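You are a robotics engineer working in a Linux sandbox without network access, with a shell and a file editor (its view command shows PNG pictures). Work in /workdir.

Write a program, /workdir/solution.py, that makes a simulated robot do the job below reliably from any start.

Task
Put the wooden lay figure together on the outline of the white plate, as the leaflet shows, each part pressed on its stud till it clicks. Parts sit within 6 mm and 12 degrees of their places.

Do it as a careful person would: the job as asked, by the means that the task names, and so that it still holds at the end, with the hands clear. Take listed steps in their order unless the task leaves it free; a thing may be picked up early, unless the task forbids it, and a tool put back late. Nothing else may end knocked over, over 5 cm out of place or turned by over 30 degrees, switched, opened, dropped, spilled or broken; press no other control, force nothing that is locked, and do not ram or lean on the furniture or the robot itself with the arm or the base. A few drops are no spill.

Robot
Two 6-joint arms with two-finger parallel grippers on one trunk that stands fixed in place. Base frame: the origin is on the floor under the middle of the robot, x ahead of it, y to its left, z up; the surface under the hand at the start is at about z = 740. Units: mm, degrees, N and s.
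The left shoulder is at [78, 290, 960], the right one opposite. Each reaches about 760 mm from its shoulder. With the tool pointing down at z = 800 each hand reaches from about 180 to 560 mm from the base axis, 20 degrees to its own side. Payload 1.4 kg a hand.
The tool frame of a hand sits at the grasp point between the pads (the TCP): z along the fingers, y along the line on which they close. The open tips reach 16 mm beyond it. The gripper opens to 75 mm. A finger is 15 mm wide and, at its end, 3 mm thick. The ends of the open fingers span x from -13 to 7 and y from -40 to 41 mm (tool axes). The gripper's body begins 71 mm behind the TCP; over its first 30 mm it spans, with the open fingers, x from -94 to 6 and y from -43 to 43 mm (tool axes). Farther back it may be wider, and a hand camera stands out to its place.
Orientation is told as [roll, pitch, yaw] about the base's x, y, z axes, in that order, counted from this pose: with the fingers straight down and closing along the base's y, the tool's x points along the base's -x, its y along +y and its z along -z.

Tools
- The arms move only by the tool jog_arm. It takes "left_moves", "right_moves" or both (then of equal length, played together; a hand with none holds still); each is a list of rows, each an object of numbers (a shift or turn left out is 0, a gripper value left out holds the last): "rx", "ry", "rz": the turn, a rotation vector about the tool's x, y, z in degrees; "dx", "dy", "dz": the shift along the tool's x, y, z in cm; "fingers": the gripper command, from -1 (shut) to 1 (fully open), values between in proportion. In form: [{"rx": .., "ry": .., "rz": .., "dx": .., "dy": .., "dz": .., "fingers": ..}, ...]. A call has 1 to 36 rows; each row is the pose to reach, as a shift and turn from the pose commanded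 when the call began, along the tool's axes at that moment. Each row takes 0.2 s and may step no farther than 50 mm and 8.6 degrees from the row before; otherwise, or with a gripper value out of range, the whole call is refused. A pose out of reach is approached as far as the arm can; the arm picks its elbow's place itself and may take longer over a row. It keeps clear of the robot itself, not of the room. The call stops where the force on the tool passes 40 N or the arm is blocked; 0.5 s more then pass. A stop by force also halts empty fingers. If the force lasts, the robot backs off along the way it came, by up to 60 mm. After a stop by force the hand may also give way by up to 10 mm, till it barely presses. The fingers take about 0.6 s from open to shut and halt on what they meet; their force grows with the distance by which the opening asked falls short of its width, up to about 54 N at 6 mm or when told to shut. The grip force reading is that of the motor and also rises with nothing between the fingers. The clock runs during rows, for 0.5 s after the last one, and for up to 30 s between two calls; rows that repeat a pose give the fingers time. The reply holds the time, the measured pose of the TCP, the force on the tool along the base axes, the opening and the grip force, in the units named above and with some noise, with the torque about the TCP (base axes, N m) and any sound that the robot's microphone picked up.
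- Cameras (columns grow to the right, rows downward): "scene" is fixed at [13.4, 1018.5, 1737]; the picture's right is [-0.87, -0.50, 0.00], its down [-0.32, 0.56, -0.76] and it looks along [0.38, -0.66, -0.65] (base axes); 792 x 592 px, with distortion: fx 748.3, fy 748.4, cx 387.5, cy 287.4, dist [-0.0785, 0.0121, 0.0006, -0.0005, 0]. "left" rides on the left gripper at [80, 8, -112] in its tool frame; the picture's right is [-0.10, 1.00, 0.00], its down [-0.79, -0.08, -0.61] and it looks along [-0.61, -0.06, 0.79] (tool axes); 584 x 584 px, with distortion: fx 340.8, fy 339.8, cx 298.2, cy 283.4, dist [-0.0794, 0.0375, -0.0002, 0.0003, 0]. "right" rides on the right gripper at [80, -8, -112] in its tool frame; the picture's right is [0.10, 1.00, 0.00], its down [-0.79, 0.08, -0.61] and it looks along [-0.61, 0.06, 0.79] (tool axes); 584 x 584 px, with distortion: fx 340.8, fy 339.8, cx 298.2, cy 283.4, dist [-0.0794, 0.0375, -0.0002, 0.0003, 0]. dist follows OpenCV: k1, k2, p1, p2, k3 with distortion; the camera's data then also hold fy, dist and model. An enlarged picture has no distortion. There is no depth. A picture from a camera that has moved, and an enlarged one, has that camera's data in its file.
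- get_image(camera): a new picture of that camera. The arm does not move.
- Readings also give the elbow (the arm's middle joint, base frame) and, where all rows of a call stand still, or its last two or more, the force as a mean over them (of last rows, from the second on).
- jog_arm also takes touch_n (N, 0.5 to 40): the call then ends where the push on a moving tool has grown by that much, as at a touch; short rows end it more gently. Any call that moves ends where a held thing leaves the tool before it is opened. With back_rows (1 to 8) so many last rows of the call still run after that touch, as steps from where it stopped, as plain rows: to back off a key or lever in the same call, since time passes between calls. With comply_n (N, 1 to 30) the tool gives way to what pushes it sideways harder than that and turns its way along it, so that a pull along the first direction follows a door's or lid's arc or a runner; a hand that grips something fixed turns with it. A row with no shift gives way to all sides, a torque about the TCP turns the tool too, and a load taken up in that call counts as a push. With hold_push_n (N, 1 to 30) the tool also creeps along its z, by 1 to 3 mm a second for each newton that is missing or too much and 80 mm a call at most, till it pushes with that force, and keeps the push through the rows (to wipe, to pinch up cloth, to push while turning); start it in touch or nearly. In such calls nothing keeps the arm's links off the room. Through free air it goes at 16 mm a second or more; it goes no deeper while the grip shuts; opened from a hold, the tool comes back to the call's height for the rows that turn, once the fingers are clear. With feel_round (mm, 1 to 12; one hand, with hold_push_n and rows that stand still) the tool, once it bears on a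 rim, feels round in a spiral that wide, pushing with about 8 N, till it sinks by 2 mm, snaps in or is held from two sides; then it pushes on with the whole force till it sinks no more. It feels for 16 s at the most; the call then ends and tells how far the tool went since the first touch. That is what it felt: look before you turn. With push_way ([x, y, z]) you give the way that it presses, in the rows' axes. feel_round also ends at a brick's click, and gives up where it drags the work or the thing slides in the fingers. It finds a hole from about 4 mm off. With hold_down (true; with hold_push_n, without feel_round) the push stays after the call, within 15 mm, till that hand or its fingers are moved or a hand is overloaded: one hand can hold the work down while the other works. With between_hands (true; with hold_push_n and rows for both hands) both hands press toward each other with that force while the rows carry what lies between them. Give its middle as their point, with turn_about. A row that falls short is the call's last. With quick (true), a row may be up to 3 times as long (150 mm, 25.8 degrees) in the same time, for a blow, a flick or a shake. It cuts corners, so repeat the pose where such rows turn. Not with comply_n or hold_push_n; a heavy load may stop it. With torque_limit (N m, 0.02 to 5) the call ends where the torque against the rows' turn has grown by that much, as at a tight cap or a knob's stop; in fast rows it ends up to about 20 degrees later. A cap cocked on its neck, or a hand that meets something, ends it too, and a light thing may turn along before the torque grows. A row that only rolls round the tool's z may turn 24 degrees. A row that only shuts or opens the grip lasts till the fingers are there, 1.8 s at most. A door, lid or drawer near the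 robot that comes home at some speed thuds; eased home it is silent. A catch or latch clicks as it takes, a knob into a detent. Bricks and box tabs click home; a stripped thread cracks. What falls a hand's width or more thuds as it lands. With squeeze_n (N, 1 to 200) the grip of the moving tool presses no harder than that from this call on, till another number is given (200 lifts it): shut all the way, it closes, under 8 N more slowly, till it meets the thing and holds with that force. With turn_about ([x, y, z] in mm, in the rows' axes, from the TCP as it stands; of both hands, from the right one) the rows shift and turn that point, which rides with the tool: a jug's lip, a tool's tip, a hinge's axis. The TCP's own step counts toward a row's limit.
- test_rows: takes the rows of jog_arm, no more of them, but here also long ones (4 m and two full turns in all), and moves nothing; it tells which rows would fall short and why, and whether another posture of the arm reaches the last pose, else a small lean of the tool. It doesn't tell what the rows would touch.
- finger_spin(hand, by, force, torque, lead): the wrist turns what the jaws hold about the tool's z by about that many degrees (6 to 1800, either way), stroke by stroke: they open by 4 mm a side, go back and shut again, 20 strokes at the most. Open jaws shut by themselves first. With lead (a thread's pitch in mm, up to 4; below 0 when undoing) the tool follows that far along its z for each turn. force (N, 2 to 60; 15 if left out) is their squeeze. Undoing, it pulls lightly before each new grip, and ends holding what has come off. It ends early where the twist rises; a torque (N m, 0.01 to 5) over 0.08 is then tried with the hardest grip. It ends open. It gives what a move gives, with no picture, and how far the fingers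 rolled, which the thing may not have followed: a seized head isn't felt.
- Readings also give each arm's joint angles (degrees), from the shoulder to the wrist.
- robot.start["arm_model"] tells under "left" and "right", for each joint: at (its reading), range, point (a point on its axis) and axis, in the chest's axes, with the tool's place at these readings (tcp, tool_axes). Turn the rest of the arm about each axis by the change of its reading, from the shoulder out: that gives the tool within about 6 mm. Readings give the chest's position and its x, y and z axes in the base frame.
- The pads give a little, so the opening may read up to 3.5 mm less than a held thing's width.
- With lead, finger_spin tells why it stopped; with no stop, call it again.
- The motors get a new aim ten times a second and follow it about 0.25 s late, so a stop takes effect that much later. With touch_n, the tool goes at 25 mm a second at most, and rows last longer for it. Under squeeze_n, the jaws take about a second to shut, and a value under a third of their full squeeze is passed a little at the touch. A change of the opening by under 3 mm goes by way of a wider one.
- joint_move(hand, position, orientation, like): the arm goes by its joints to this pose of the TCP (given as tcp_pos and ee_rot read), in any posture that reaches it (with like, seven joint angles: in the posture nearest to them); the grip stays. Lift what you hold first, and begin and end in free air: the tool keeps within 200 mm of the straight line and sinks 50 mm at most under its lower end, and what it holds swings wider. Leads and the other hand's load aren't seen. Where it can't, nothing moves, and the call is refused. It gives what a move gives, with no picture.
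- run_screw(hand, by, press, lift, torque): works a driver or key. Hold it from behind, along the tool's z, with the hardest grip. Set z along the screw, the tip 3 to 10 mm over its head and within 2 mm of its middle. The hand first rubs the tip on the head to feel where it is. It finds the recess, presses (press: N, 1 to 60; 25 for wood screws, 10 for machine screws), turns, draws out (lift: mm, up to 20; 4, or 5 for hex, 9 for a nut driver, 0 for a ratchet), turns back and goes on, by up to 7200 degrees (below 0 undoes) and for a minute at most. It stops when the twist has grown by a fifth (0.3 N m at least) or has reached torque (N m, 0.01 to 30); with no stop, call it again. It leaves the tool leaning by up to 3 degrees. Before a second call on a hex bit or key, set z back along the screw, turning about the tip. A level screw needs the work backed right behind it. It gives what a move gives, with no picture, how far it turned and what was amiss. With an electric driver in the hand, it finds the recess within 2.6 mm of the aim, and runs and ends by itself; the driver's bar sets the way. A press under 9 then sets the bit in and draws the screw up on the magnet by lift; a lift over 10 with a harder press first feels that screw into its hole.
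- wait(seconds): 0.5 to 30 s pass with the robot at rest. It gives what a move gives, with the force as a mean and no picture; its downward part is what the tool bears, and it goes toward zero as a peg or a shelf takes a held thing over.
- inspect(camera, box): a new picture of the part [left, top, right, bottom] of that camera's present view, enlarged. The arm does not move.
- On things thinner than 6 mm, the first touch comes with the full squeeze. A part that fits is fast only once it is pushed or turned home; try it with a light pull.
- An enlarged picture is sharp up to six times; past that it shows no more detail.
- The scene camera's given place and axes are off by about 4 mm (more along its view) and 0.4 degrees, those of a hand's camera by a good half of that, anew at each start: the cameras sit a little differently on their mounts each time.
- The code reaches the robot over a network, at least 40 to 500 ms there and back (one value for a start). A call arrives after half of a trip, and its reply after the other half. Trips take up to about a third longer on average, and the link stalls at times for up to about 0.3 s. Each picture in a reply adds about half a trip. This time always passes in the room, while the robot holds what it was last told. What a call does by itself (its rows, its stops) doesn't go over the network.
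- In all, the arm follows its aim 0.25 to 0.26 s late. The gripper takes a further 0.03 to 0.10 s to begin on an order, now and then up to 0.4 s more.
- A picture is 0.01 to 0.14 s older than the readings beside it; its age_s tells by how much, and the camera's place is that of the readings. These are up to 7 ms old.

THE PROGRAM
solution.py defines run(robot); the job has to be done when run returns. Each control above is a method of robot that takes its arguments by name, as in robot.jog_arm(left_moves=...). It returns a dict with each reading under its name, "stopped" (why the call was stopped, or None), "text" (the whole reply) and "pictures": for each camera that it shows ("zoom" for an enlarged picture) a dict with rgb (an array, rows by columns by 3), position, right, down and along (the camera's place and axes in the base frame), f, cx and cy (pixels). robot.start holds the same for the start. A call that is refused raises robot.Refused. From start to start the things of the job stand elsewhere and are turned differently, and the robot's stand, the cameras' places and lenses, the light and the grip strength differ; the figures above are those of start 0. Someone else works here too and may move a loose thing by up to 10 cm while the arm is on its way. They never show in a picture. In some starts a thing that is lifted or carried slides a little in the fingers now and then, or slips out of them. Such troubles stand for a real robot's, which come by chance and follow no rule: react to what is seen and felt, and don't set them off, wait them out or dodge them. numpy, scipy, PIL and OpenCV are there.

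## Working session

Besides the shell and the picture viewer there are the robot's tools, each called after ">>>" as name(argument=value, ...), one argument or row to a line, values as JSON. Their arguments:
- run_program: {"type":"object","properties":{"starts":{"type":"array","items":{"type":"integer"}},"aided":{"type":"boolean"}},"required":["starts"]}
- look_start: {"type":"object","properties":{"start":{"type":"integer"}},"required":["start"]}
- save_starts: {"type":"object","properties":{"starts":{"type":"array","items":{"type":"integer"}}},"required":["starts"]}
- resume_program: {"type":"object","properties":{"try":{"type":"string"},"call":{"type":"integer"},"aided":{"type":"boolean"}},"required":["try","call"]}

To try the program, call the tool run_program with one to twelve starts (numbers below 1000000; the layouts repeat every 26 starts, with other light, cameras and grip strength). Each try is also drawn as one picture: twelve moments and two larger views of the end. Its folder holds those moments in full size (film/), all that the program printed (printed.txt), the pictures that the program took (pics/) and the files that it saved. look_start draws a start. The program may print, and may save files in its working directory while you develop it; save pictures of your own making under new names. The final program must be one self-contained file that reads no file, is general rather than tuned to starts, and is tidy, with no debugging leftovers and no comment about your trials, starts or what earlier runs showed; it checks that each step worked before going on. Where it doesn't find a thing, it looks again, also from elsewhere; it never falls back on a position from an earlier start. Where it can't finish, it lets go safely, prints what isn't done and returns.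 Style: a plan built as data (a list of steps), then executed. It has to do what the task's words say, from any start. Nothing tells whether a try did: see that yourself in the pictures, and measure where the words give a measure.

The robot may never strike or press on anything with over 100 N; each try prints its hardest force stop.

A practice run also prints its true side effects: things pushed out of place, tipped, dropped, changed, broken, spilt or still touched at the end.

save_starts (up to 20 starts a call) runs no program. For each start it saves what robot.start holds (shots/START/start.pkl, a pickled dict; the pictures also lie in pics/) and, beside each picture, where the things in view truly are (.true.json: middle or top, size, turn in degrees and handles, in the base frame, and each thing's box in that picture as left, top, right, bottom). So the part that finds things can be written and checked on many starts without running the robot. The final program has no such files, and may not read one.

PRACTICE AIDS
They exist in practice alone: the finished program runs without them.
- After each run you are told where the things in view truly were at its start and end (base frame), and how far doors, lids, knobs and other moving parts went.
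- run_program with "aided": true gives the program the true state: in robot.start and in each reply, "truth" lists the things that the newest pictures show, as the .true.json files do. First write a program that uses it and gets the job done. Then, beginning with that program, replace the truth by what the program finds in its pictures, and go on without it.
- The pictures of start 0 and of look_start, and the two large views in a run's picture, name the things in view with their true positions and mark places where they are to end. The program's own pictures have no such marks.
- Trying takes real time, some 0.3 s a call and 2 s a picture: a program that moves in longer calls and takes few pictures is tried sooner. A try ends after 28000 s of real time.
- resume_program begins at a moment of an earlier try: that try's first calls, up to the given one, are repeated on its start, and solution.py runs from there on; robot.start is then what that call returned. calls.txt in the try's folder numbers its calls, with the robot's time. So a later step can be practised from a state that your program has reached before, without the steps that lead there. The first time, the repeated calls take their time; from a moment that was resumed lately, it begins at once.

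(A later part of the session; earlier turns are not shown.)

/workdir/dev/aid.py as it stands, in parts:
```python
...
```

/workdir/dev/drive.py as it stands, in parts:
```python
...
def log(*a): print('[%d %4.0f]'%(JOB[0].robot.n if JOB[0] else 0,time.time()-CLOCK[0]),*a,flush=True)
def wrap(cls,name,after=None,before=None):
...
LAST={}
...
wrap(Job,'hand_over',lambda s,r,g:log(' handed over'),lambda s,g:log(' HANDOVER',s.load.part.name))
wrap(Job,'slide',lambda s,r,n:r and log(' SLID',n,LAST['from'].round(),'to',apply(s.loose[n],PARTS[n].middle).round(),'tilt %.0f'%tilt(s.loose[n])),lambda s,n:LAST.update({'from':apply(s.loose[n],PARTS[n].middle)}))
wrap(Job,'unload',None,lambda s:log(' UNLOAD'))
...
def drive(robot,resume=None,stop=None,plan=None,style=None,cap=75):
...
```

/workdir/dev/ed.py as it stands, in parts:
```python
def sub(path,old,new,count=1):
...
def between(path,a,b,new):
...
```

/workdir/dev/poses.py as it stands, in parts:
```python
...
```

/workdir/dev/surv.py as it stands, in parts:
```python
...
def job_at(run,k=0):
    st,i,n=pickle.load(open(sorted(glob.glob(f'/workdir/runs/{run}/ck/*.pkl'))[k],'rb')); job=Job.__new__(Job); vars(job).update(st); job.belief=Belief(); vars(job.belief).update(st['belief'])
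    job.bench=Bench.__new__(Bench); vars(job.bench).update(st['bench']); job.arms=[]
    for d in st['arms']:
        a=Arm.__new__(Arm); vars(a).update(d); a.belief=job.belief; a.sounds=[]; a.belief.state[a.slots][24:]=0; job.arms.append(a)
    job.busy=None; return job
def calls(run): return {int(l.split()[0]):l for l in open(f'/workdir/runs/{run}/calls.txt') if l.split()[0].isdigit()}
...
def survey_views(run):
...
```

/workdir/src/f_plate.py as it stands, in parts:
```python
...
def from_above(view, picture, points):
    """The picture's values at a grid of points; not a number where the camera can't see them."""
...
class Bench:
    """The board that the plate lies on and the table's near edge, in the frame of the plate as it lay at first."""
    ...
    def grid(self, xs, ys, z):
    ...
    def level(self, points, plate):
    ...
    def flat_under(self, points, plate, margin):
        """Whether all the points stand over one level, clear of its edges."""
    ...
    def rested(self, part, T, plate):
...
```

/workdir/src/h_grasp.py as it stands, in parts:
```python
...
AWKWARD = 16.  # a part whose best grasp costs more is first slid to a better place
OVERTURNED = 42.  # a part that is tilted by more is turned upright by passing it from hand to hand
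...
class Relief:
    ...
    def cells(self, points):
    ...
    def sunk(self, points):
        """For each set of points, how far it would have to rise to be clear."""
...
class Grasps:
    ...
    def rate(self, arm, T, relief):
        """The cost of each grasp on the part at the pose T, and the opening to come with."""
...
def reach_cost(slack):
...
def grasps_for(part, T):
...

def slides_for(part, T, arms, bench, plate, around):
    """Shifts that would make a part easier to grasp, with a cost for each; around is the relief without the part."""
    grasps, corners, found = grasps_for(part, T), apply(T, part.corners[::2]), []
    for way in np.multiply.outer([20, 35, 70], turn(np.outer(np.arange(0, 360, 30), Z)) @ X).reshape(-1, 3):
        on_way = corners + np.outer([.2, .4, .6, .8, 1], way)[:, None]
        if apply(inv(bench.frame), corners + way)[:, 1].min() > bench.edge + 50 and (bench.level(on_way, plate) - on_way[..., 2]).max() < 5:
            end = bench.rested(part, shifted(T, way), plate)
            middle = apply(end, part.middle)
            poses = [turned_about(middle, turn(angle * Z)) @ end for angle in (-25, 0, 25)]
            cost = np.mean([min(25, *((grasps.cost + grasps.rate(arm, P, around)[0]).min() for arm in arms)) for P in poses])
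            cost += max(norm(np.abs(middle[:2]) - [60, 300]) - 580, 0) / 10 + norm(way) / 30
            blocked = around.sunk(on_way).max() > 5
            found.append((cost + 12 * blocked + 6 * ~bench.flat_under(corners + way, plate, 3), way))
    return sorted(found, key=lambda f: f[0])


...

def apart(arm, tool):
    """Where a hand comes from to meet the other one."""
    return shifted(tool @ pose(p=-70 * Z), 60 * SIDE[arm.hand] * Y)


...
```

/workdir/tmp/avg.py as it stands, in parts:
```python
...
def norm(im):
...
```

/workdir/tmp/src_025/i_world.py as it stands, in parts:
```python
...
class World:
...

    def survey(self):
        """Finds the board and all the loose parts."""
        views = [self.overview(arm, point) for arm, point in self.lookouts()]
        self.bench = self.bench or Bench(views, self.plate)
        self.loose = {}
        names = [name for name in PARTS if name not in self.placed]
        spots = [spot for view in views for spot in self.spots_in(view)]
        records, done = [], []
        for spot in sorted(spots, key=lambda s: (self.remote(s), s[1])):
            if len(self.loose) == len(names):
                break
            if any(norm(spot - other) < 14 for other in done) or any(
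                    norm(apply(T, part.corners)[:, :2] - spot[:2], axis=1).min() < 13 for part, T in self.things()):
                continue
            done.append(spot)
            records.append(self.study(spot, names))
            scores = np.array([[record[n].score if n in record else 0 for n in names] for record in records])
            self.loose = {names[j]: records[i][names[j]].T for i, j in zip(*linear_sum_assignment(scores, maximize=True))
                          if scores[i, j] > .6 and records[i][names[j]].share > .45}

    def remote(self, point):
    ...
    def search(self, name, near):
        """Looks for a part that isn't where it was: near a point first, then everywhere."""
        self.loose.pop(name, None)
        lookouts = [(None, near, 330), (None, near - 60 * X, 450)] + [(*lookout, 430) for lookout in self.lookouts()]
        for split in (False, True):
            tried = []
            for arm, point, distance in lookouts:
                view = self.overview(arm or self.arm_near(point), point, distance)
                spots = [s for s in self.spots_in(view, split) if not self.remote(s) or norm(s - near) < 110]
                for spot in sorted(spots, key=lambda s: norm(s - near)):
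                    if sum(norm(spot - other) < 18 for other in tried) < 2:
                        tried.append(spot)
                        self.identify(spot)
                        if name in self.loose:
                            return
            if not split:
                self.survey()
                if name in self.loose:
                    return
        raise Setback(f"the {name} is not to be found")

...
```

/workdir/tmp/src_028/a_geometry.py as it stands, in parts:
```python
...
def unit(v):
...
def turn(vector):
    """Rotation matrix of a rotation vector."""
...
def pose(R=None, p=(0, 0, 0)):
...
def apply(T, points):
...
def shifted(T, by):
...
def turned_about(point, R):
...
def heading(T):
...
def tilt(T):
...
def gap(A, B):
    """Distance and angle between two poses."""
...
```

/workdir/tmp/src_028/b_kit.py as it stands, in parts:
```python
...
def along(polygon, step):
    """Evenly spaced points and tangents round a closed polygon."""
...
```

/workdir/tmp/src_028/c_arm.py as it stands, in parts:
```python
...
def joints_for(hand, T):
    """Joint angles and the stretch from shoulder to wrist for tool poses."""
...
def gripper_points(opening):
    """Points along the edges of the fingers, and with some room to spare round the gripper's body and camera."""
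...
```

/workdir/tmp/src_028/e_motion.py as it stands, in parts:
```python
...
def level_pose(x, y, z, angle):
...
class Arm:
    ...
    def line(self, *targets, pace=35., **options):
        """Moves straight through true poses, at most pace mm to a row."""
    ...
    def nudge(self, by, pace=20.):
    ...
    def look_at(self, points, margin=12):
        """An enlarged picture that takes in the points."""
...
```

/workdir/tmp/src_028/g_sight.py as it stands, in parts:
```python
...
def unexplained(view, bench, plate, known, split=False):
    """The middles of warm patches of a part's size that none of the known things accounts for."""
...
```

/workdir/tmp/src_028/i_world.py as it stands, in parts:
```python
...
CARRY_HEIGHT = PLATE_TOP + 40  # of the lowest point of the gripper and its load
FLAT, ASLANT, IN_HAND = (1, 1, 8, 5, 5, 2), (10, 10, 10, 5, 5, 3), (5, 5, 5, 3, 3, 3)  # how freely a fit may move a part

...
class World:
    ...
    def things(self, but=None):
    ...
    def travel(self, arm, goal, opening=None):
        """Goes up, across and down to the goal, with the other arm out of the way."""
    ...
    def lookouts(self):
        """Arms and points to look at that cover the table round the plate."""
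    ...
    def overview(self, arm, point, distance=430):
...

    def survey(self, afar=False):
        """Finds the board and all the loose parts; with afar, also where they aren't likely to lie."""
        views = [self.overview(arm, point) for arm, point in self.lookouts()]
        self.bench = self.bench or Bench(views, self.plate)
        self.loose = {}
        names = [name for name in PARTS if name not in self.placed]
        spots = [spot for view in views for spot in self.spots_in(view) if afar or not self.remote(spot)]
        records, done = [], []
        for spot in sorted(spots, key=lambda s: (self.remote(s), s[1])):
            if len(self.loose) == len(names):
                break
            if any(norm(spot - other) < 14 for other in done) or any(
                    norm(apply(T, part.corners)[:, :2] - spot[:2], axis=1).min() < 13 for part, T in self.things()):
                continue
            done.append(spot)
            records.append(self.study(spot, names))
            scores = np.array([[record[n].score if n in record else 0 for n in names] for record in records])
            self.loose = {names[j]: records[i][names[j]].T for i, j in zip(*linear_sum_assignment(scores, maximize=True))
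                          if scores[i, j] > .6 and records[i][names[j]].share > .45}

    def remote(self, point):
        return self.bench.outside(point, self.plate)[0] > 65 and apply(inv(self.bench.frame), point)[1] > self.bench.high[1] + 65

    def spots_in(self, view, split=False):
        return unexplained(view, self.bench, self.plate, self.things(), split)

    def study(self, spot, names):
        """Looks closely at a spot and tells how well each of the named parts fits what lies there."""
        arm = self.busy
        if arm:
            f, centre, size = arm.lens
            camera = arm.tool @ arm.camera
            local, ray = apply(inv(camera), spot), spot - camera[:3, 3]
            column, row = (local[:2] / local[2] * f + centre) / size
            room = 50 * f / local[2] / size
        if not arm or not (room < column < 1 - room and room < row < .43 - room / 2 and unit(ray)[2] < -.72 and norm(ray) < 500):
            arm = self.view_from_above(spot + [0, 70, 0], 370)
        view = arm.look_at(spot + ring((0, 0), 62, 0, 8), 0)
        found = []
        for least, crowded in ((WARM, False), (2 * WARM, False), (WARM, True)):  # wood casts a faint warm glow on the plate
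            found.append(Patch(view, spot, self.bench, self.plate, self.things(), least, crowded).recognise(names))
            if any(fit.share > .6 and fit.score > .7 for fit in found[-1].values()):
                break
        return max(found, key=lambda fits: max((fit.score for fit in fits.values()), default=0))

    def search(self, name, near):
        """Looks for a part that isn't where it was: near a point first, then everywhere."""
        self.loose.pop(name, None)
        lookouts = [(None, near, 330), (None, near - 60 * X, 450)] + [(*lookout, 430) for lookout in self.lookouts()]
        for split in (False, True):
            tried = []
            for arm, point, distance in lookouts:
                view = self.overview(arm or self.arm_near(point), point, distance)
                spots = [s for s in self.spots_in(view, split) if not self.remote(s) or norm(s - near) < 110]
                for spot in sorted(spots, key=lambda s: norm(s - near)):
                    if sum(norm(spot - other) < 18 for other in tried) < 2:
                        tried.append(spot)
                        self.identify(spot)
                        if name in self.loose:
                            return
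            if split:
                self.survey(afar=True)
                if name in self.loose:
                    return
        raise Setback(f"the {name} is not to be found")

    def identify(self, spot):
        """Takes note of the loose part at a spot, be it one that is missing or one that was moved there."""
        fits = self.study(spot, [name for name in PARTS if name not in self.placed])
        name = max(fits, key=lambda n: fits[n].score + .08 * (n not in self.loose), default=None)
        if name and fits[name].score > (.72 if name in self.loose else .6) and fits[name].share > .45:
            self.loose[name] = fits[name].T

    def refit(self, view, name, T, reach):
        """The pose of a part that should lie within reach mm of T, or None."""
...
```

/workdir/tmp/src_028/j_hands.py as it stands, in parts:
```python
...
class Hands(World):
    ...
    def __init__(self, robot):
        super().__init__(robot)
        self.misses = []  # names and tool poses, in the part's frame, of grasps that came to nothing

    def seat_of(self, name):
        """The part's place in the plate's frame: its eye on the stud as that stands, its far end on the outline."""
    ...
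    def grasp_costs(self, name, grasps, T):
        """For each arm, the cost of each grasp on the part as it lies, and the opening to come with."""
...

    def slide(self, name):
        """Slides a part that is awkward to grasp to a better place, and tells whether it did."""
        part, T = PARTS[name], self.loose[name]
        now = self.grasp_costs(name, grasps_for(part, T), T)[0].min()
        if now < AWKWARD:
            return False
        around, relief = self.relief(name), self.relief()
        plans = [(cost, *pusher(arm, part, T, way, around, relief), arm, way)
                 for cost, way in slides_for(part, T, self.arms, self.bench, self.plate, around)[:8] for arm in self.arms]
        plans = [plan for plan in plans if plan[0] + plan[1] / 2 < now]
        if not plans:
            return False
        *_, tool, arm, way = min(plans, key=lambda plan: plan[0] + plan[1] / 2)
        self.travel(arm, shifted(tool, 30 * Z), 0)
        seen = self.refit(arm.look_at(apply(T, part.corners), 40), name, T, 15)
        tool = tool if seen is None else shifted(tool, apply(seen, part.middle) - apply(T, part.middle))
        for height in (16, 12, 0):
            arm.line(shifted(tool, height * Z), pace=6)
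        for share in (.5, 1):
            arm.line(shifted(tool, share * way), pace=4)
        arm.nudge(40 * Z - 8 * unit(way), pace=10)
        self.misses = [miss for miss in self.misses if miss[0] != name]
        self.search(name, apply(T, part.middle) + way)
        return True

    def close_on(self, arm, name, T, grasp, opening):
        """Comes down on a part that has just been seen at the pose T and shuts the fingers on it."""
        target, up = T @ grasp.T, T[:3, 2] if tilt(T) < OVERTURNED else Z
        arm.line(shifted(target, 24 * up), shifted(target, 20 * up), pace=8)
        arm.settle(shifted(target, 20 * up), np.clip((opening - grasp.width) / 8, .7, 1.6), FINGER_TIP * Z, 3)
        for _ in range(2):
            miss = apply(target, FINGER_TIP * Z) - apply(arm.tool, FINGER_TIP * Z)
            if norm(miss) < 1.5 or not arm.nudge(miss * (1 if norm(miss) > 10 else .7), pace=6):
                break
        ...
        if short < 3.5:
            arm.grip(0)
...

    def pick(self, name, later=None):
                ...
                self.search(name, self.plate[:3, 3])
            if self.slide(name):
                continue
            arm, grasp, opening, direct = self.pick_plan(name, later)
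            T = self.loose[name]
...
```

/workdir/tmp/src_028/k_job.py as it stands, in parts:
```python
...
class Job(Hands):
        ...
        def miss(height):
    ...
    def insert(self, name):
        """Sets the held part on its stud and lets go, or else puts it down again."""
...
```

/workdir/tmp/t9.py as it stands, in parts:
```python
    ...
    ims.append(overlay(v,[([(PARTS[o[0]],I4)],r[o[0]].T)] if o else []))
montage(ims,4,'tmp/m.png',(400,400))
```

```bash
cd /workdir; grep -H "figure:" runs/028_start*/log.txt | sed 's/runs.028_//; s/.log.txt//' | cut -c1-170; for s in 15 16 17; do echo == $s; grep -B22 "inserted .* False" runs/028_start$s/log.txt | grep -E "EYE|insert|placed|seating|!!" | cut -c1-170; done; grep -h "placed .* False" runs/028_start*/log.txt | awk '{print $4,$5,$6}' | sed 's/False.*//' | sort | uniq -c | sort -rn
```

```text
start13:[404  992]  figure: unseen [] off [0.1 0.8 1. ]
start13:[1012 1892]  figure: unseen [] off [0.4 0.9 0.5 0.5 0.8 0.4 0.7 0.4 0.5 0.4 0.3 0.6 0.8 1.3 1.1 1.5 0.9 1.4]
start15:[553 1262]  figure: unseen [] off [0.2 0.4 0.9]
start15:[613 1343]  figure: unseen [] off [0.2 0.4 0.8 0.7]
start16:[310  734]  figure: unseen [] off [0.2 0.2 1.5]
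start16:[448 1006]  figure: unseen [] off [0.2 0.2 1.  0.4 0.3]
start16:[973 1839]  figure: unseen [] off [0.5 0.4 0.4 0.5 0.3 0.5 0.5 0.7 0.4 0.4 0.5 0.4 0.8 0.9 0.9 1.1 0.9 1.2]
start17:[336  779]  figure: unseen [] off [0.1 0.4 0.6]
start17:[592 1189]  figure: unseen [] off [0.1 0.4 0.6 0.5 0.7 0.4 0.2 0.6 0.8]
start17:[907 1684]  figure: unseen [] off [0.7 0.8 0.5 0.5 0.6 0.3 0.8 0.6 0.5 0.5 0.4 0.5 0.3 2.5 0.3 3.4 0.6 1.5]
start18:[681 1653]  figure: unseen [] off [0.5 0.2 0.9]
start19:[417  881]  figure: unseen [] off [0.3 0.4 0.7]
start19:[1015 1817]  figure: unseen [] off [0.4 0.2 0.3 0.6 0.5 0.4 0.5 0.3 0.4 0.2 1.  0.6 0.7 0.5 1.  0.9 1.8 2.7]
start20:[394  888]  figure: unseen [] off [0.3 0.4 0.4]
start21:[313  701]  figure: unseen [] off [0.1 0.3 0.3]
start21:[884 1595]  figure: unseen [] off [0.3 0.4 0.2 0.7 0.5 0.3 0.5 0.3 0.6 0.5 0.5 0.7 0.8 1.1 0.5 1.3 0.4 0.5]
start22:[280  717]  figure: unseen [] off [0.2 0.2 1.5]
start22:[833 1637]  figure: unseen [] off [0.6 0.5 0.5 0.6 0.4 0.3 0.5 1.  0.5 1.2 0.7 0.3 1.  0.3 1.  0.4 0.8 0.9]
== 15
[591 1314]    placed wooden neck True 0.74/319 [-1.   0.5 -0.4] off [0.4 0.3]
[591 1314]  inserted wooden neck True open 1 of 4
   !! call 596 t 996.2 ['heard: snap']
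[598 1322]    placed wooden neck True 0.73/306 [-0.3 -0.1 -0. ] off [0.4 0.6]
[605 1329]  insert wooden head left slack 19
[605 1329]    seating [ inf  0.   2.  21.3]
[613 1343]    placed wooden neck True 0.75/270 [-0.1 -0.2  0.4] off [0.7 0.7]
[613 1343]  inserted wooden head False open 0 of 4
== 16
[428  968]      EYE [-0. -0.  8.] turn [ 0.6 -0.8 -0. ] F [-2.5 -0.9  0.7] (np.True_, True)
[430  972]      EYE [-0.5 -1.   7.4] turn [-0.6  0.3  0. ] F [2.1 0.8 0.6] (np.True_, True)
[432  975]      EYE [ 0.8 -0.4 10.1] turn [-0.2 -0.3  0. ] F [-1.5 -1.1 -0.6] (np.True_, True)
[435  980]      EYE [-0.2  1.3  6.8] turn [-0.6  1.2  0.2] F [-1.8 -0.7  0.9] (np.True_, True)
[448 1006]    placed wooden pelvis True 0.69/493 [-0.1 -0.   0. ] off [0.2 0.2]
[448 1006]  inserted dark thigh False open 0 of 5
== 17
[572 1165]      EYE [ 0.3 -0.9  2.6] turn [-0.4 -0.7  0.1] F [0.3 0.  1. ] (np.True_, True)
   !! call 573 t 878.0 ['heard: snap']
[575 1169]    placed pale shin True 0.68/400 [-0.   0.1  0.1] off [0.8 0.2]
[575 1169]  inserted pale shin True open 0 of 9
[584 1178]  insert dark foot right slack 20
[584 1178]    seating [ inf  0.   2.  23.4]
[592 1189]    placed dark shin True 0.86/371 [-0.  -1.  -0.1] off [0.6 0.2]
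[592 1189]  inserted dark foot False open 0 of 9
     11 wooden pelvis 
      8 wooden waist 
      7 wooden neck 
      5 pale shin 
      5 pale hand 
      4 dark thigh 
      2 pale thigh 
      2 dark shin 
      1 wooden chest 
      1 pale upper arm
      1 pale forearm 
      1 dark upper arm
      1 dark forearm 
```

```bash
cd /workdir; awk -F'[][ ]' '$2>=598 && $2<=625' runs/028_start15/log.txt | cut -c1-170; echo; awk -F'[][ ]' '$2>=575 && $2<=600' runs/028_start17/log.txt | cut -c1-170; echo; awk -F'[][ ]' '$2>=398 && $2<=475' runs/028_start16/log.txt | grep -E "EYE|plan|seating|placed|load" | cut -c1-150
```

```text
[598 1322]    sight l True 0.63/982 [-0.   0.1  0.1  0.   0.4 -1.1]
[598 1322]    placed wooden neck True 0.73/306 [-0.3 -0.1 -0. ] off [0.4 0.6]
[598 1322]  pressed wooden neck left style 1 new limit 16 heard snap open 0 steps ['1.3 6.0/3.7/4.5']
[598 1322] STEP 7 assemble ['wooden head']
[598 1323]  plan wooden head left at [585. 333. 750.] tilt 0 tip [ 2.8 -0.7 10.3] lean -10 w 16.0 open 32.0 cost 2.9 slack 16 direct
[600 1325]    refit wooden head 0.89/259 [-0.  -0.1  0.3 -0.6 -0.1 -0.6]
[603 1327]    grip 0.0 -> 14.8 [-1.9 -0.7  1.2] aim [-0.1 -0.1 -0.4  1.5 -3.  -0.3]
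[605 1329]    load True 0.84/206 [-4.5 -0.1 -1.   2.6 -1.7  3.5]
[605 1329]  insert wooden head left slack 19
[605 1329]    seating [ inf  0.   2.  21.3]
[605 1330]    spot cost 2.8 [441. 463. 740.]
[607 1336]    load True 0.83/204 [ 2.  -0.1  0.8  0.   0.5 -0.1]
[609 1339]    grip 25.3 -> 25.5 [0.  0.1 0.8] aim [-0.4 -0.3 -0.2  2.4 -1.9 -2.3]
[611 1340]    refit wooden head 0.87/248 [-0.3  0.5  0.3 -1.1  1.8  0.8]
[613 1343]    sight l True 1.00/1161 [-0.1  0.1 -0.1 -0.1 -1.3 -0.3]
[613 1343]    placed wooden neck True 0.75/270 [-0.1 -0.2  0.4] off [0.7 0.7]
[613 1343]  figure: unseen [] off [0.2 0.4 0.8 0.7]
[613 1343]  inserted wooden head False open 0 of 4
[613 1344]  plan wooden head left at [442. 464. 741.] tilt 1 tip [30.4 -0.   3. ] lean -0 w 29.8 open 45.8 cost 0.3 slack 29 direct
[615 1346]    refit wooden head 0.86/253 [-0.4 -0.5 -0.1  0.5 -1.8 -0.4]
[619 1349]    grip 0.0 -> 28.3 [-0.7 -0.7 -0.1] aim [-0.2 -0.5 -0.1  2.8 -2.3 -0.5]
[621 1351]    load True 0.82/192 [-3.3 -0.6 -0.1 -0.6 -0.1  0.9]
[621 1351]  insert wooden head left slack 30
[621 1351]    seating [ 1.1  0.   2.  38.8]
[623 1358]    load True 0.76/192 [ 0.3 -0.1 -0.1  0.3  0.   0.4]
[623 1358]    sight l False 0.54/166 [0. 0. 0. 0. 0. 0.]
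[625 1363]    load True 0.84/193 [ 0.7  0.4  0.1 -0.5  0.4 -0.7]
[625 1363]    sight l True 0.87/3103 [ 0.  -0.  -0.  -1.  -0.  -0.3]

[575 1169]    sight r True 0.61/875 [-0.1 -0.1 -0.   1.  -0.3 -0.3]
[575 1169]    placed pale shin True 0.68/400 [-0.   0.1  0.1] off [0.8 0.2]
[575 1169]  inserted pale shin True open 0 of 9
[575 1169] STEP 12 assemble ['dark foot']
[575 1169]  plan dark foot right at [ 517. -522.  741.] tilt 1 tip [22.4  0.   3. ] lean -0 w 17.9 open 33.9 cost 0.1 slack 24 direct
[577 1172]    refit dark foot 0.51/240 [-1.   0.  -0.1 -0.2 -0.1 -1.2]
[582 1176]    grip 0.0 -> 16.9 [-1.7  0.9  0.3] aim [-0.  -0.1 -0.1 -0.8 -1.7 -0.2]
[584 1178]    load True 0.83/196 [ 6.5 -2.1  1.3 -2.2 -0.2  3.5]
[584 1178]  insert dark foot right slack 20
[584 1178]    seating [ inf  0.   2.  23.4]
[584 1179]    spot cost 8.9 [ 421. -296.  749.]
[586 1182]    load True 0.82/192 [-0.6  0.4 -0.7 -0.2  0.3  0.3]
[588 1185]    grip 23.4 -> 23.4 [ 2.6 -1.   3.8] aim [ 0.8 -0.2 -0.3  0.1  2.1 -1.8]
[590 1187]    refit dark foot 0.88/244 [-0.2 -0.1 -2.3 -0.  -0.2  2. ]
[592 1189]    sight r True 1.00/843 [-0.  -0.   0.2 -0.6  0.1 -0.4]
[592 1189]    placed dark shin True 0.86/371 [-0.  -1.  -0.1] off [0.6 0.2]
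[592 1189]  figure: unseen [] off [0.1 0.4 0.6 0.5 0.7 0.4 0.2 0.6 0.8]
[592 1189]  inserted dark foot False open 0 of 9
[592 1189]  plan dark foot right at [ 421. -296.  751.] tilt 0 tip [25.2  0.   4.7] lean 20 w 17.9 open 33.9 cost 0.6 slack 59 direct
[594 1191]    refit dark foot 0.83/223 [ 0.2  0.5 -0.   0.6 -1.9 -1.8]
[597 1197]    grip 0.0 -> 16.5 [0.4 0.1 1.5] aim [-0.  -0.2  0.1  0.4 -0.4 -1.1]
[599 1199]    load True 0.88/169 [ 1.7 -0.5 -1.8 -0.1  0.9  2.3]
[599 1199]  insert dark foot right slack 36
[599 1199]    seating [ 1.3  0.   2.  23. ]

[399  909]    load True 0.60/320 [ 0.5 -0.3 -0.   0.3  0.  -0.7]
[399  909]      EYE [ 0.5 -0.2 12.7] turn [ 0.4 -0.1 -0. ] F [-0.8 -0.5 -0.5] (np.True_, True)
[401  912]    load True 0.62/320 [ 0.2 -0.2 -0.   0.3  0.  -0.6]
[401  912]      EYE [-0.3  1.4 10.1] turn [ 0.7 -0.3 -0.2] F [ 0.  -0.2  0.6] (np.True_, True)
[403  917]    load True 0.58/316 [-0.4 -0.1  0.1  0.  -0.1 -0.1]
[403  917]      EYE [-0.5  0.3 10.7] turn [ 0.5 -0.4 -0.1] F [0.4 0.2 0.5] (np.True_, True)
[405  923]    load True 0.60/318 [ 0.1  0.1  0.   0.  -0.   0. ]
[405  923]      EYE [-0.6  0.4  8. ] turn [ 0.4 -0.3 -0.1] F [0.9 0.  0.5] (np.True_, True)
[407  927]    load True 0.60/320 [ 0.3 -0.3 -0.   0.3  0.1 -0.5]
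[407  927]      EYE [-0.1 -0.1  9.2] turn [ 0.7 -0.5 -0.1] F [-0.8 -0.3  0. ] (np.True_, True)
[409  931]    load True 0.55/320 [-0.1  0.7 -0.1 -0.8  0.1  1.7]
[409  931]      EYE [0.2 0.6 5.5] turn [ 0.7  0.3 -0.2] F [1.8 0.1 4.2] (np.True_, True)
[410  934]    seating [ 1.   0.   2.  32.3]
[412  936]    load True 0.62/320 [-0.  -0.2  0.1  0.3 -0.1 -0.7]
[412  936]      EYE [-0.2 -1.6 13.2] turn [ 0.3 -0.5 -0. ] F [ 0.4  0.3 -0.5] (np.True_, True)
[415  941]    load True 0.63/320 [-0.2 -0.2  0.   0.2 -0.1 -0.4]
[415  941]      EYE [-1.   1.2 10. ] turn [ 0.1 -0.6  0.2] F [-2.7 -1.  -0.2] (np.True_, True)
[417  945]    load True 0.62/320 [ 0.6 -0.  -0.1 -0.   0.2 -0. ]
[417  945]      EYE [ 0.1  0.2 10.4] turn [ 0.7 -0.6  0.1] F [-0.1 -0.6  0.4] (np.True_, True)
[419  951]    load True 0.56/316 [-0.5  0.6  0.  -0.7 -0.   1.5]
[419  951]      EYE [0.  1.  5.8] turn [0.3 0.2 0.1] F [0.9 0.8 4.6] (np.True_, True)
[420  954]    seating [ 1.   0.   2.  32.3]
[422  956]    load True 0.63/315 [ 0.6 -0.5  0.   0.7 -0.  -1.3]
[422  956]      EYE [-0.  -0.5 11.9] turn [ 0.7 -0.4  0.1] F [0.4 0.9 0.1] (np.True_, True)
[424  960]    load True 0.61/319 [-0.5  0.4  0.  -0.5 -0.1  1. ]
[424  961]      EYE [ 1.5 -0.1 12.2] turn [-0.6  0.   0.1] F [-1.1  0.3  0.4] (np.True_, True)
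[426  964]    load True 0.63/313 [ 0.   0.6  0.  -0.6  0.1  1.4]
[426  964]      EYE [-1.6  0.6  9.1] turn [-0.7  0.6  0.1] F [ 1.3 -0.2 -0.1] (np.True_, True)
[428  968]    load True 0.60/320 [ 0.3 -1.  -0.   1.2 -0.1 -2.4]
[428  968]      EYE [-0. -0.  8.] turn [ 0.6 -0.8 -0. ] F [-2.5 -0.9  0.7] (np.True_, True)
[430  972]    load True 0.59/319 [-0.4  0.8  0.  -1.   0.1  2.1]
[430  972]      EYE [-0.5 -1.   7.4] turn [-0.6  0.3  0. ] F [2.1 0.8 0.6] (np.True_, True)
[432  975]    load True 0.59/320 [ 0.2 -0.7 -0.   0.8 -0.  -1.7]
[432  975]      EYE [ 0.8 -0.4 10.1] turn [-0.2 -0.3  0. ] F [-1.5 -1.1 -0.6] (np.True_, True)
[435  980]    load True 0.69/310 [-0.5  1.5  0.1 -1.8 -0.   3.8]
[435  980]      EYE [-0.2  1.3  6.8] turn [-0.6  1.2  0.2] F [-1.8 -0.7  0.9] (np.True_, True)
[438  991]    load True 0.70/310 [ 0.6 -0.4 -0.1  0.6  0.1 -1.1]
[448 1006]    placed wooden pelvis True 0.69/493 [-0.1 -0.   0. ] off [0.2 0.2]
[448 1006]  plan dark thigh right at [ 540. -146.  758.] tilt 1 tip [25.8 -0.   3.9] lean 10 w 23.8 open 39.8 cost 0.5 slack 27 direct
[456 1013]    load True 0.80/369 [ 3.5 -0.4 -0.4  1.4  0.1  3.3]
[456 1013]    seating [ 2.   0.   2.  28.6]
[458 1018]    load True 0.71/369 [-0.5  0.1  0.1 -0.1 -0.1 -0.1]
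[458 1018]    placed wooden pelvis False 0.66/81 [0. 0. 0.] off [0.2 0.2]
[458 1018]    seating [ 1.3  0.   2.  32.6]
[460 1021]    load True 0.63/373 [ 1.7 -0.1 -0.2  0.1  0.5  0.2]
[460 1021]      EYE [1.  0.7 9.9] turn [ 1.7 -0.2 -0.3] F [2.6 1.5 0.4] (np.True_, True)
[463 1026]    load True 0.75/365 [-0.4  0.   0.1 -0.1 -0.1 -0.1]
[463 1026]      EYE [-0.9  2.8 10.2] turn [-0.6  0.1  0.1] F [-2.4 -1.3  1.3] (np.True_, True)
[465 1029]    load True 0.73/370 [-0.5 -0.   0.1  0.  -0.1 -0. ]
[465 1029]      EYE [0.3 0.  8. ] turn [-0.8  0.1  0.3] F [-2.6 -1.   0.1] (np.True_, True)
[467 1033]    load True 0.73/370 [0.2 0.  0.  0.  0.  0. ]
[467 1033]      EYE [-0.6  0.  10.3] turn [-0.3  0.2  0.2] F [-1.5 -1.2 -0.8] (np.True_, True)
[469 1037]    load True 0.69/370 [ 1.1 -0.1 -0.   0.1  0.2  0.1]
[469 1037]      EYE [-0.2  0.4  9. ] turn [0.8 0.2 0.2] F [-1.5 -1.2  1. ] (np.True_, True)
[471 1040]    load True 0.63/368 [ 2.1 -0.4  0.1  0.6  0.5  0.3]
[471 1040]      EYE [0.9 0.1 4.3] turn [ 3.  -0.2  0.3] F [-0.6  0.3 -0.3] (np.True_, True)
[474 1043]    placed dark thigh True 0.59/417 [ 0.3 -0.5 -0.1] off [0.7 0.7]
```

```bash
cd /workdir; python - <<'E'
import sys; sys.path.insert(0,'dev')
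from ed import *
between('h_grasp.py','def slides_for(','def apart(','''def pushed(part, T, at, way):
    """The poses that a part passes through while a point of it is pushed along the way."""
    poses = [T]
    for _ in range(5):
        point = apply(poses[-1], at)
        lever = point - apply(poses[-1], part.middle)
        angle = np.degrees(np.cross(lever, way / 5)[2] / (lever @ lever + part.radius ** 2 / 3))
        poses.append(shifted(turned_about(point, turn(angle * Z)) @ poses[-1], way / 5))
    return np.array(poses[1:])


def slides_for(part, T, arms, bench, plate, around):
    """Pushes that would make a part easier to grasp: their costs, the part's point to push and the way.

    around is the relief without the part.  A part goes up a step only where it rests on its edge already.
    """
    def beyond_reach(P):
        return max(norm(np.abs(apply(P, part.middle)[:2]) - [60, 300]) - 580, 0)

    grasps, corners, found = grasps_for(part, T), apply(T, part.corners), []
    on_edge = (bench.level(corners, plate) > corners[:, 2].min() + 5).mean() > .15
    ways = np.multiply.outer([20, 35, 70], turn(np.outer(np.arange(0, 360, 30), Z)) @ X).reshape(-1, 3)
    for aside, way in product((0, -.5, .5), ways):
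        at = part.middle + aside * part.radius * X
        poses = pushed(part, T, at, way)
        on_way, end = apply(poses, part.corners[::2]), poses[-1]
        climbs, flat = (bench.level(on_way, plate) - on_way[..., 2]).max() > 5, bench.flat_under(on_way[-1], plate, 3)
        if apply(inv(bench.frame), on_way[-1])[:, 1].min() < bench.low[1] + 10 or climbs and not on_edge:
            continue
        if flat and tilt(T) < OVERTURNED:
            end = level_pose(*end[:3, 3], heading(end))
        end = bench.rested(part, end, plate)
        ends = [turned_about(apply(end, part.middle), turn(angle * Z)) @ end for angle in (-25, 0, 25)]
        cost = np.mean([min(25, *((grasps.cost + grasps.rate(arm, P, around)[0]).min() for arm in arms)) for P in ends])
        if cost < 20 or beyond_reach(end) < beyond_reach(T) - 8:
            blocked = (around.heights[around.cells(on_way)] - np.maximum(bench.level(on_way, plate), on_way[..., 2])).max() > 5
            found.append((cost + beyond_reach(end) / 10 + norm(way) / 30 + 3 * abs(aside) + 2 * climbs + 12 * blocked + 6 * ~flat, at, way))
    return sorted(found, key=lambda f: f[0])


def pusher(arm, point, top, way, around, relief):
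    """The cost and the pose from which the shut fingers best push a point of a part, which is that high, along the way."""
    bearing = np.degrees(np.arctan2(point[1] - 300 * SIDE[arm.hand], point[0] - 60))
    veer, lean, spin, behind = (a.reshape(-1, 1) for a in np.meshgrid(
        [-30, -15, 0, 15, 30], [0, 20, 35, 45, 50, 55], [-108, -90, -45, 0, 45, 90, 108], np.arange(6, 60, 3)))
    R = turn((bearing + veer) * Z) @ turn(-lean * Y) @ turn(spin * Z) @ DOWN
    tools = pose(R, point - behind * unit(way) - R @ (FINGER_TIP * Z))
    k = np.flatnonzero(arm.slack(tools) > 0)
    tools, points = tools[k], apply(tools[k], gripper_points(0))
    others = np.max([around.sunk(points + share * way) for share in np.linspace(0, 1, 7)], axis=0) + 4
    rise = np.maximum(relief.sunk(points) + 1, others)[:, None] * Z
    meets = relief.sunk(points + rise[:, None] + 10 * unit(way)) > 2
    hook = np.minimum(top - apply(tools, FINGER_TIP * Z)[:, 2] - rise[:, 2], 10)
    slack = np.min([arm.slack(shifted(tools, rise + by)) for by in (0 * Z, 30 * Z, way)], axis=0)
    costs = reach_cost(slack) + 1.5 * (10 - hook) + (lean / 30 + np.abs(spin) / 90 + np.abs(veer) / 30 + behind / 40)[k, 0]
    options = zip(np.where(meets & (hook > 2), costs, np.inf), shifted(tools, rise))
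    return min(options, key=lambda option: option[0], default=(np.inf, None))


''')
between('j_hands.py','    def slide(self, name):','    def close_on(','''    def slide_plan(self, name):
        """For a part that is awkward to grasp: the arm and its pose, the part's point and the way to push it along."""
        part, T = PARTS[name], self.loose[name]
        least, best = self.grasp_costs(name, grasps_for(part, T), T)[0].min(), None
        if least < AWKWARD:
            return None
        around, relief, top = self.relief(name), self.relief(), apply(T, part.corners)[:, 2].max()
        for (cost, at, way), arm in product(slides_for(part, T, self.arms, self.bench, self.plate, around), self.arms):
            cost += sum(5 for n, other_at, other_way in self.pushes if n == name and norm(other_at - at) + 20 * norm(
                unit(other_way) - unit(way)) < 11)
            if cost < least:
                effort, tool = pusher(arm, apply(T, at), top, way, around, relief)
                if cost + effort / 2 < least:
                    least, best = cost + effort / 2, (arm, tool, at, way)
        return best

    def slide(self, name, arm, tool, at, way):
        """Rakes a part along the table with the shut fingers, and finds it again."""
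        part, T = PARTS[name], self.loose[name]
        self.travel(arm, shifted(tool, 30 * Z), 0)
        seen = self.refit(arm.look_at(apply(T, part.corners), 40), name, T, 15)
        if seen is None:
            self.search(name, apply(T, part.middle))
            if gap(self.loose[name], T)[0] > 10:
                return
        else:
            tool = shifted(tool, apply(seen, at) - apply(T, at))
        self.pushes.append((name, at, way))
        for height in (16, 8, 0, 0):
            arm.line(shifted(tool, height * Z), pace=6)
        for share in (.3, .6, 1):
            arm.line(shifted(tool, share * way), pace=4)
        arm.nudge(40 * Z - 8 * unit(way), pace=10)
        self.misses = [miss for miss in self.misses if miss[0] != name]
        self.search(name, apply(pushed(part, T, at, way)[-1], part.middle))

''')
sub('j_hands.py','''            if self.slide(name):
                continue
''','''            if plan := self.slide_plan(name):
                self.slide(name, *plan)
                continue
''')
sub('j_hands.py','''of grasps that came to nothing
''','''of grasps that came to nothing
        self.pushes = []  # names, points and ways of the slides so far
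''')
between('i_world.py','    def survey(self, afar=False):','    def remote(','''    def survey(self):
        """Finds the board and all the loose parts."""
        views = [self.overview(arm, point) for arm, point in self.lookouts()]
        self.bench = self.bench or Bench(views, self.plate)
        self.loose = {}
        names = [name for name in PARTS if name not in self.placed]
        records, done = [], []
        for spot in sorted((spot for view in views for spot in self.spots_in(view)), key=lambda s: (self.remote(s), s[1])):
            if len(self.loose) == len(names):
                break
            if any(norm(spot - other) < 14 for other in done) or any(
                    norm(apply(T, part.corners)[:, :2] - spot[:2], axis=1).min() < 13 for part, T in self.things()):
                continue
            done.append(spot)
            records.append(self.study(spot, names))
            scores = np.array([[record[n].score if n in record else 0 for n in names] for record in records])
            self.loose = {names[j]: records[i][names[j]].T for i, j in zip(*linear_sum_assignment(scores, maximize=True))
                          if scores[i, j] > 0}

''')
sub('i_world.py','''    def remote(self, point):
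''','''    def remote(self, point):
        """Whether a point lies well behind the board, among the things that have no part in the job."""
''')
sub('i_world.py','''        return unexplained(view, self.bench, self.plate, self.things(), split)
''','''        spots = unexplained(view, self.bench, self.plate, self.things(), split)
        return [spot for spot in spots if norm(np.abs(spot[:2]) - [60, 300]) < FARTHEST]
''')
sub('i_world.py','''FLAT, ASLANT, IN_HAND =''','''FARTHEST = 770.  # from a shoulder, that a part can be fetched from
FLAT, ASLANT, IN_HAND =''')
sub('i_world.py','''        """Looks closely at a spot and tells how well each of the named parts fits what lies there."""''','''        """Looks closely at a spot and gives the fits of those of the named parts that may be what lies there."""''')
sub('i_world.py','''        return max(found, key=lambda fits: max((fit.score for fit in fits.values()), default=0))
''','''        fits, stricter = max(found, key=lambda fits: max((fit.score for fit in fits.values()), default=0)), .08 * self.remote(spot)
        return {name: fit for name, fit in fits.items() if fit.score > .6 + stricter and fit.share > .45 + stricter}
''')
sub('i_world.py','''        if name and fits[name].score > (.72 if name in self.loose else .6) and fits[name].share > .45:''','''        if name and (name not in self.loose or fits[name].score > .72):''')
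sub('i_world.py','self.survey(afar=True)','self.survey()')
sub('/workdir/dev/drive.py',"""wrap(Job,'slide',lambda s,r,n:r and log(' SLID',n,LAST['from'].round(),'to',apply(s.loose[n],PARTS[n].middle).round(),'tilt %.0f'%tilt(s.loose[n])),lambda s,n:""","""wrap(Job,'slide',lambda s,r,n,arm,tool,at,way:log(' SLID',n,LAST['from'].round(),'to',apply(s.loose[n],PARTS[n].middle).round(),'tilt %.0f hd %.0f'%(tilt(s.loose[n]),heading(s.loose[n])),'at',at,'way',way,'tip',apply(tool,16*Z),'z',(100*tool[:3,2]).round()),lambda s,n,*a:""")
sub('/workdir/dev/surv.py',"    job.busy=None; return job","    job.busy=None; job.pushes=[]; return job")
E
head -22 src/a_geometry.py; cat > tmp/t3.py <<'E'
import sys; sys.path.insert(0,'/workdir/dev')
from surv import *
for run,k,name in (('028_start20',9,'dark shin'),('028_start14',3,'wooden waist'),('028_start13',12,'pale foot'),('028_start19',12,'pale foot'),('027_start10',3,'wooden waist'),('028_start14',4,'wooden waist')):
    try: job=job_at(run,k)
    except IndexError: continue
    part,T=PARTS[name],job.loose[name]; print(run,name,apply(T,part.middle),'tilt %.0f hd %.0f'%(tilt(T),heading(T)))
    for i in range(3):
        t=time.process_time(); p=job.slide_plan(name)
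        if not p: print('  none'); break
        arm,tool,at,way=p; E=pushed(part,T,at,way)[-1]; job.pushes.append((name,at,way))
        print('  %.1fs'%(time.process_time()-t),arm.hand,'at',at-part.middle,'way',way,'tip',apply(tool,16*Z),'z',(tool[:3,2]*100).round(),'y',(tool[:3,1]*100).round(),'slack %.0f'%arm.slack(tool),'end',apply(E,part.middle),'%.0f'%heading(E))
E
```

```text
"""Puts the wooden lay figure together on its plate.

Every part is found by fitting its solid model to the pictures.  The hand camera then tells where the held
part's eye lies against the stud, and the arm is corrected till the two agree before it presses.
Lengths are in mm and angles in degrees; poses are 4 x 4 matrices in the base frame unless said otherwise.
"""
import re
from contextlib import suppress
from dataclasses import dataclass, replace
from functools import cached_property, lru_cache

import cv2
import numpy as np
from numpy.linalg import inv, norm
from scipy.optimize import linear_sum_assignment
from scipy.spatial import ConvexHull
from scipy.spatial.transform import Rotation

cv2.setNumThreads(1)

# ------------------------------------------------------------------------------------------------ geometry
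```

```bash
cd /workdir; sed -i 's/^from functools import cached_property, lru_cache/&\nfrom itertools import product/' src/a_geometry.py; python tmp/t3.py
```

```text
028_start20 dark shin [ 757.1 -267.1  752. ] tilt 0 hd 64
  0.9s right at [-24.8   0.    0. ] way [-70.   0.   0.] tip [ 767.2 -289.4  757.9] z [ 79.  22. -57.] y [55. 16. 82.] slack 4 end [ 699.7 -281.4  752. ] 19
  1.0s right at [-24.8   0.    0. ] way [-70.   0.   0.] tip [ 767.2 -289.4  757.9] z [ 79.  22. -57.] y [55. 16. 82.] slack 4 end [ 699.7 -281.4  752. ] 19
  1.5s right at [-24.8   0.    0. ] way [-70.   0.   0.] tip [ 767.2 -289.4  757.9] z [ 79.  22. -57.] y [55. 16. 82.] slack 4 end [ 699.7 -281.4  752. ] 19
028_start14 wooden waist [ 738.4 -351.1  755.1] tilt 34 hd -106
  0.7s right at [0. 0. 0.] way [-10.   17.3   0. ] tip [ 748.9 -369.3  755.9] z [ 82.  -6. -57.] y [57. -4. 82.] slack 23 end [ 728.4 -333.8  755.1] -106
  0.7s right at [0. 0. 0.] way [-10.  -17.3   0. ] tip [ 756.4 -320.   755. ] z [ 75.  14. -64.] y [-63. -12. -77.] slack 18 end [ 728.4 -368.5  755.1] -106
  0.6s right at [-13.9   0.    0. ] way [-17.3  10.    0. ] tip [ 760.4 -348.6  755.6] z [ 82.  -5. -57.] y [57. -3. 82.] slack 17 end [ 728.3 -341.3  755.1] -76
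028_start13 pale foot [752.8 295.5 748.7] tilt 1 hd -137
  0.8s left at [0. 0. 0.] way [-35.   0.   0.] tip [785.8 295.5 747.3] z [ 82.  -1. -57.] y [-57.   0. -82.] slack 9 end [717.8 295.5 748.7] -137
  0.7s left at [12.7  0.   0. ] way [-30.3  17.5   0. ] tip [782.5 264.4 748. ] z [ 82.  -2. -57.] y [-57.   1. -82.] slack 12 end [725.8 302.8 748.7] 173
  0.7s left at [0. 0. 0.] way [-35.   60.6   0. ] tip [773.8 259.2 746.8] z [ 77.  -0. -64.] y [-64.   0. -77.] slack 11 end [717.8 356.2 748.7] -137
028_start19 pale foot [751.5 404.  748.9] tilt 1 hd -83
  0.6s left at [-12.7   0.    0. ] way [-60.6 -35.    0. ] tip [778.4 433.1 750.3] z [ 82.  -8. -57.] y [57. -5. 82.] slack 9 end [701.3 385.7 748.9] 19
  0.7s left at [-12.7   0.    0. ] way [-60.6 -35.    0. ] tip [778.4 433.1 750.3] z [ 82.  -8. -57.] y [57. -5. 82.] slack 9 end [701.3 385.7 748.9] 19
  0.7s left at [12.7  0.   0. ] way [-60.6  35.    0. ] tip [771.3 380.9 752.7] z [ 76.  10. -64.] y [-64.  -8. -77.] slack 7 end [704.9 423.6 748.9] 167
027_start10 wooden waist [ 692.2 -359.3  754.5] tilt 28 hd 76
  1.0s right at [0. 0. 0.] way [20.  0.  0.] tip [ 674.2 -359.3  754.6] z [ 57.  -5. -82.] y [82. -8. 57.] slack 31 end [ 712.2 -359.3  754.5] 76
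  1.5s right at [-13.9   0.    0. ] way [20.  0.  0.] tip [ 676.7 -372.6  754.6] z [ 57.  -7. -82.] y [81. -9. 57.] slack 30 end [ 704.  -359.7  754.5] 110
  1.2s right at [13.9  0.   0. ] way [ 30.3 -17.5   0. ] tip [ 687.8 -341.5  755.8] z [ 71.  -5. -71.] y [  7. 100.   0.] slack 36 end [ 712.8 -367.6  754.5] 17
```

```bash
cd /workdir; cat > tmp/t7.py <<'E'
import sys; sys.path.insert(0,'/workdir/dev')
from surv import *
for run,k,name in (('028_start14',3,'wooden waist'),('028_start20',9,'dark shin')):
    job=job_at(run,k); part,T=PARTS[name],job.loose[name]; around,relief,top=job.relief(name),job.relief(),apply(T,part.corners)[:,2].max()
    print([(n,apply(U,PARTS[n].middle).round()) for n,U in job.loose.items() if norm(U[:3,3]-T[:3,3])<150])
    for cost,at,way in slides_for(part,T,job.arms,job.bench,job.plate,around)[:16]:
        e,tool=pusher(job.arms[1],apply(T,at),top,way,around,relief); print('%.1f %.1f'%(cost,e),at[0]-part.middle[0],way,*(() if not np.isfinite(e) else (apply(tool,16*Z),(100*tool[:3,2]).round(),joints_for('right',tool))))
E
python tmp/t7.py
```

```text
[('wooden waist', array([ 738., -351.,  755.]))]
40.6 3.4 0.0 [-10.   17.3   0. ] [ 748.9 -369.3  755.9] [ 82.  -6. -57.] (array([-10.8,  72.9,  63.1, -10.8,  84.7,  86.3]), np.float64(469.2009002469924))
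40.9 4.1 0.0 [-10.  -17.3   0. ] [ 756.4 -320.   755. ] [ 75.  14. -64.] (array([ -0.3,  72.7,  59.1,  -1.2,  81.6, -97.1]), np.float64(476.37212737484816))
42.0 3.9 -13.853646650224618 [-20.   0.   0.] [ 766.2 -338.1  754.7] [ 82.  -5. -57.] (array([-7.6, 76.6, 55.5, -7. , 86.4, 87.5]), np.float64(482.44699708849106))
42.1 3.4 -13.853646650224618 [-17.3  10.    0. ] [ 760.4 -348.6  755.6] [ 82.  -5. -57.] (array([-8.7, 75.2, 58.1, -8.2, 85.5, 86.8]), np.float64(478.133037292545))
42.2 3.4 -13.853646650224618 [-17.3 -10.    0. ] [ 760.4 -327.6  756. ] [ 82.  -5. -57.] (array([  2.6,  74.9,  58.7,  -8.5,  94.7, -86.7]), np.float64(477.1395178121531))
42.5 4.0 -13.853646650224618 [-17.5  30.3   0. ] [ 760.2 -369.3  753.9] [ 82.  -5. -57.] (array([-10.8,  76.4,  55.9,  -7.1,  83.8,  85.6]), np.float64(481.7110815291626))
42.8 3.4 -13.853646650224618 [-17.5 -30.3   0. ] [ 754.2 -317.3  752. ] [ 82.  -5. -57.] (array([  3.7,  74.1,  61.5, -10.4,  95.6, -86.1]), np.float64(472.0836366015401))
[('dark shin', array([ 757., -267.,  752.]))]
26.5 21.1 -24.81516470269592 [-70.   0.   0.] [ 767.2 -289.4  757.9] [ 79.  22. -57.] (array([-7.2, 83.8, 38.7,  4.7, 71.3, 76.3]), np.float64(504.02906721480014))
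28.4 inf -24.81516470269592 [-60.6 -35.    0. ]
30.6 inf 0.0 [-70.   0.   0.]
33.3 inf 24.815164702695924 [ -0. -70.   0.]
34.2 inf 0.0 [-60.6  35.    0. ]
36.1 inf -24.81516470269592 [-30.3 -17.5   0. ]
36.3 inf 0.0 [-35.   0.   0.]
37.6 21.1 -24.81516470269592 [-35.   0.   0.] [ 767.2 -289.4  757.9] [ 79.  22. -57.] (array([-7.2, 83.8, 38.7,  4.7, 71.3, 76.3]), np.float64(504.02906721480014))
38.2 inf 0.0 [-60.6 -35.    0. ]
40.2 inf 24.815164702695924 [ -0. -35.   0.]
40.3 inf 0.0 [-30.3 -17.5   0. ]
41.2 16.9 -24.81516470269592 [-60.6  35.    0. ] [ 764.4 -299.9  755.5] [ 79.  22. -57.] (array([-8.3, 83.6, 39.7,  4.2, 70.4, 75.6]), np.float64(503.07178245445454))
41.4 inf 0.0 [-20.   0.   0.]
41.5 inf 0.0 [-35.  -60.6   0. ]
41.6 inf 0.0 [-17.3 -10.    0. ]
41.8 inf 0.0 [-30.3  17.5   0. ]
```

```bash
cd /workdir; cat > tmp/t8.py <<'E'
import sys,warnings; sys.path.insert(0,'/workdir/dev'); warnings.simplefilter('ignore')
from surv import *
ims=[]
for d in sorted(glob.glob('/workdir/runs/02[78]_start*')):
    run=d.split('/')[-1]
    if not glob.glob(d+'/ck/*'): continue
    job,views=survey_views(run); b=job.bench
    xs, ys = np.arange(-480, 480, 2.), np.arange(80, 300, 2.)
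    col=np.array([np.stack([from_above(v,v.rgb[...,c].astype(np.float32),b.grid(xs,ys,TABLE_TOP)) for c in (2,1,0)],-1) for v in views])
    a=np.ascontiguousarray(np.nan_to_num(np.nanmedian(col,0)).astype(np.uint8)[::-1])
    for x in (-226,244): cv2.line(a,((x+480)//2,70),((x+480)//2,109),(0,0,255))
    cv2.line(a,(127,(299-121)//2),(362,(299-121)//2),(0,0,255)); cv2.putText(a,run[9:],(5,105),0,.5,(255,0,0),2); ims.append(np.pad(a,((0,3),(0,3),(0,0))))
ims+=[0*ims[0]]*(-len(ims)%3)
cv2.imwrite('tmp/m.png',np.vstack([np.hstack(ims[i:i+3]) for i in range(0,len(ims),3)]))
E
python tmp/t8.py
```

```text
(no output)
```

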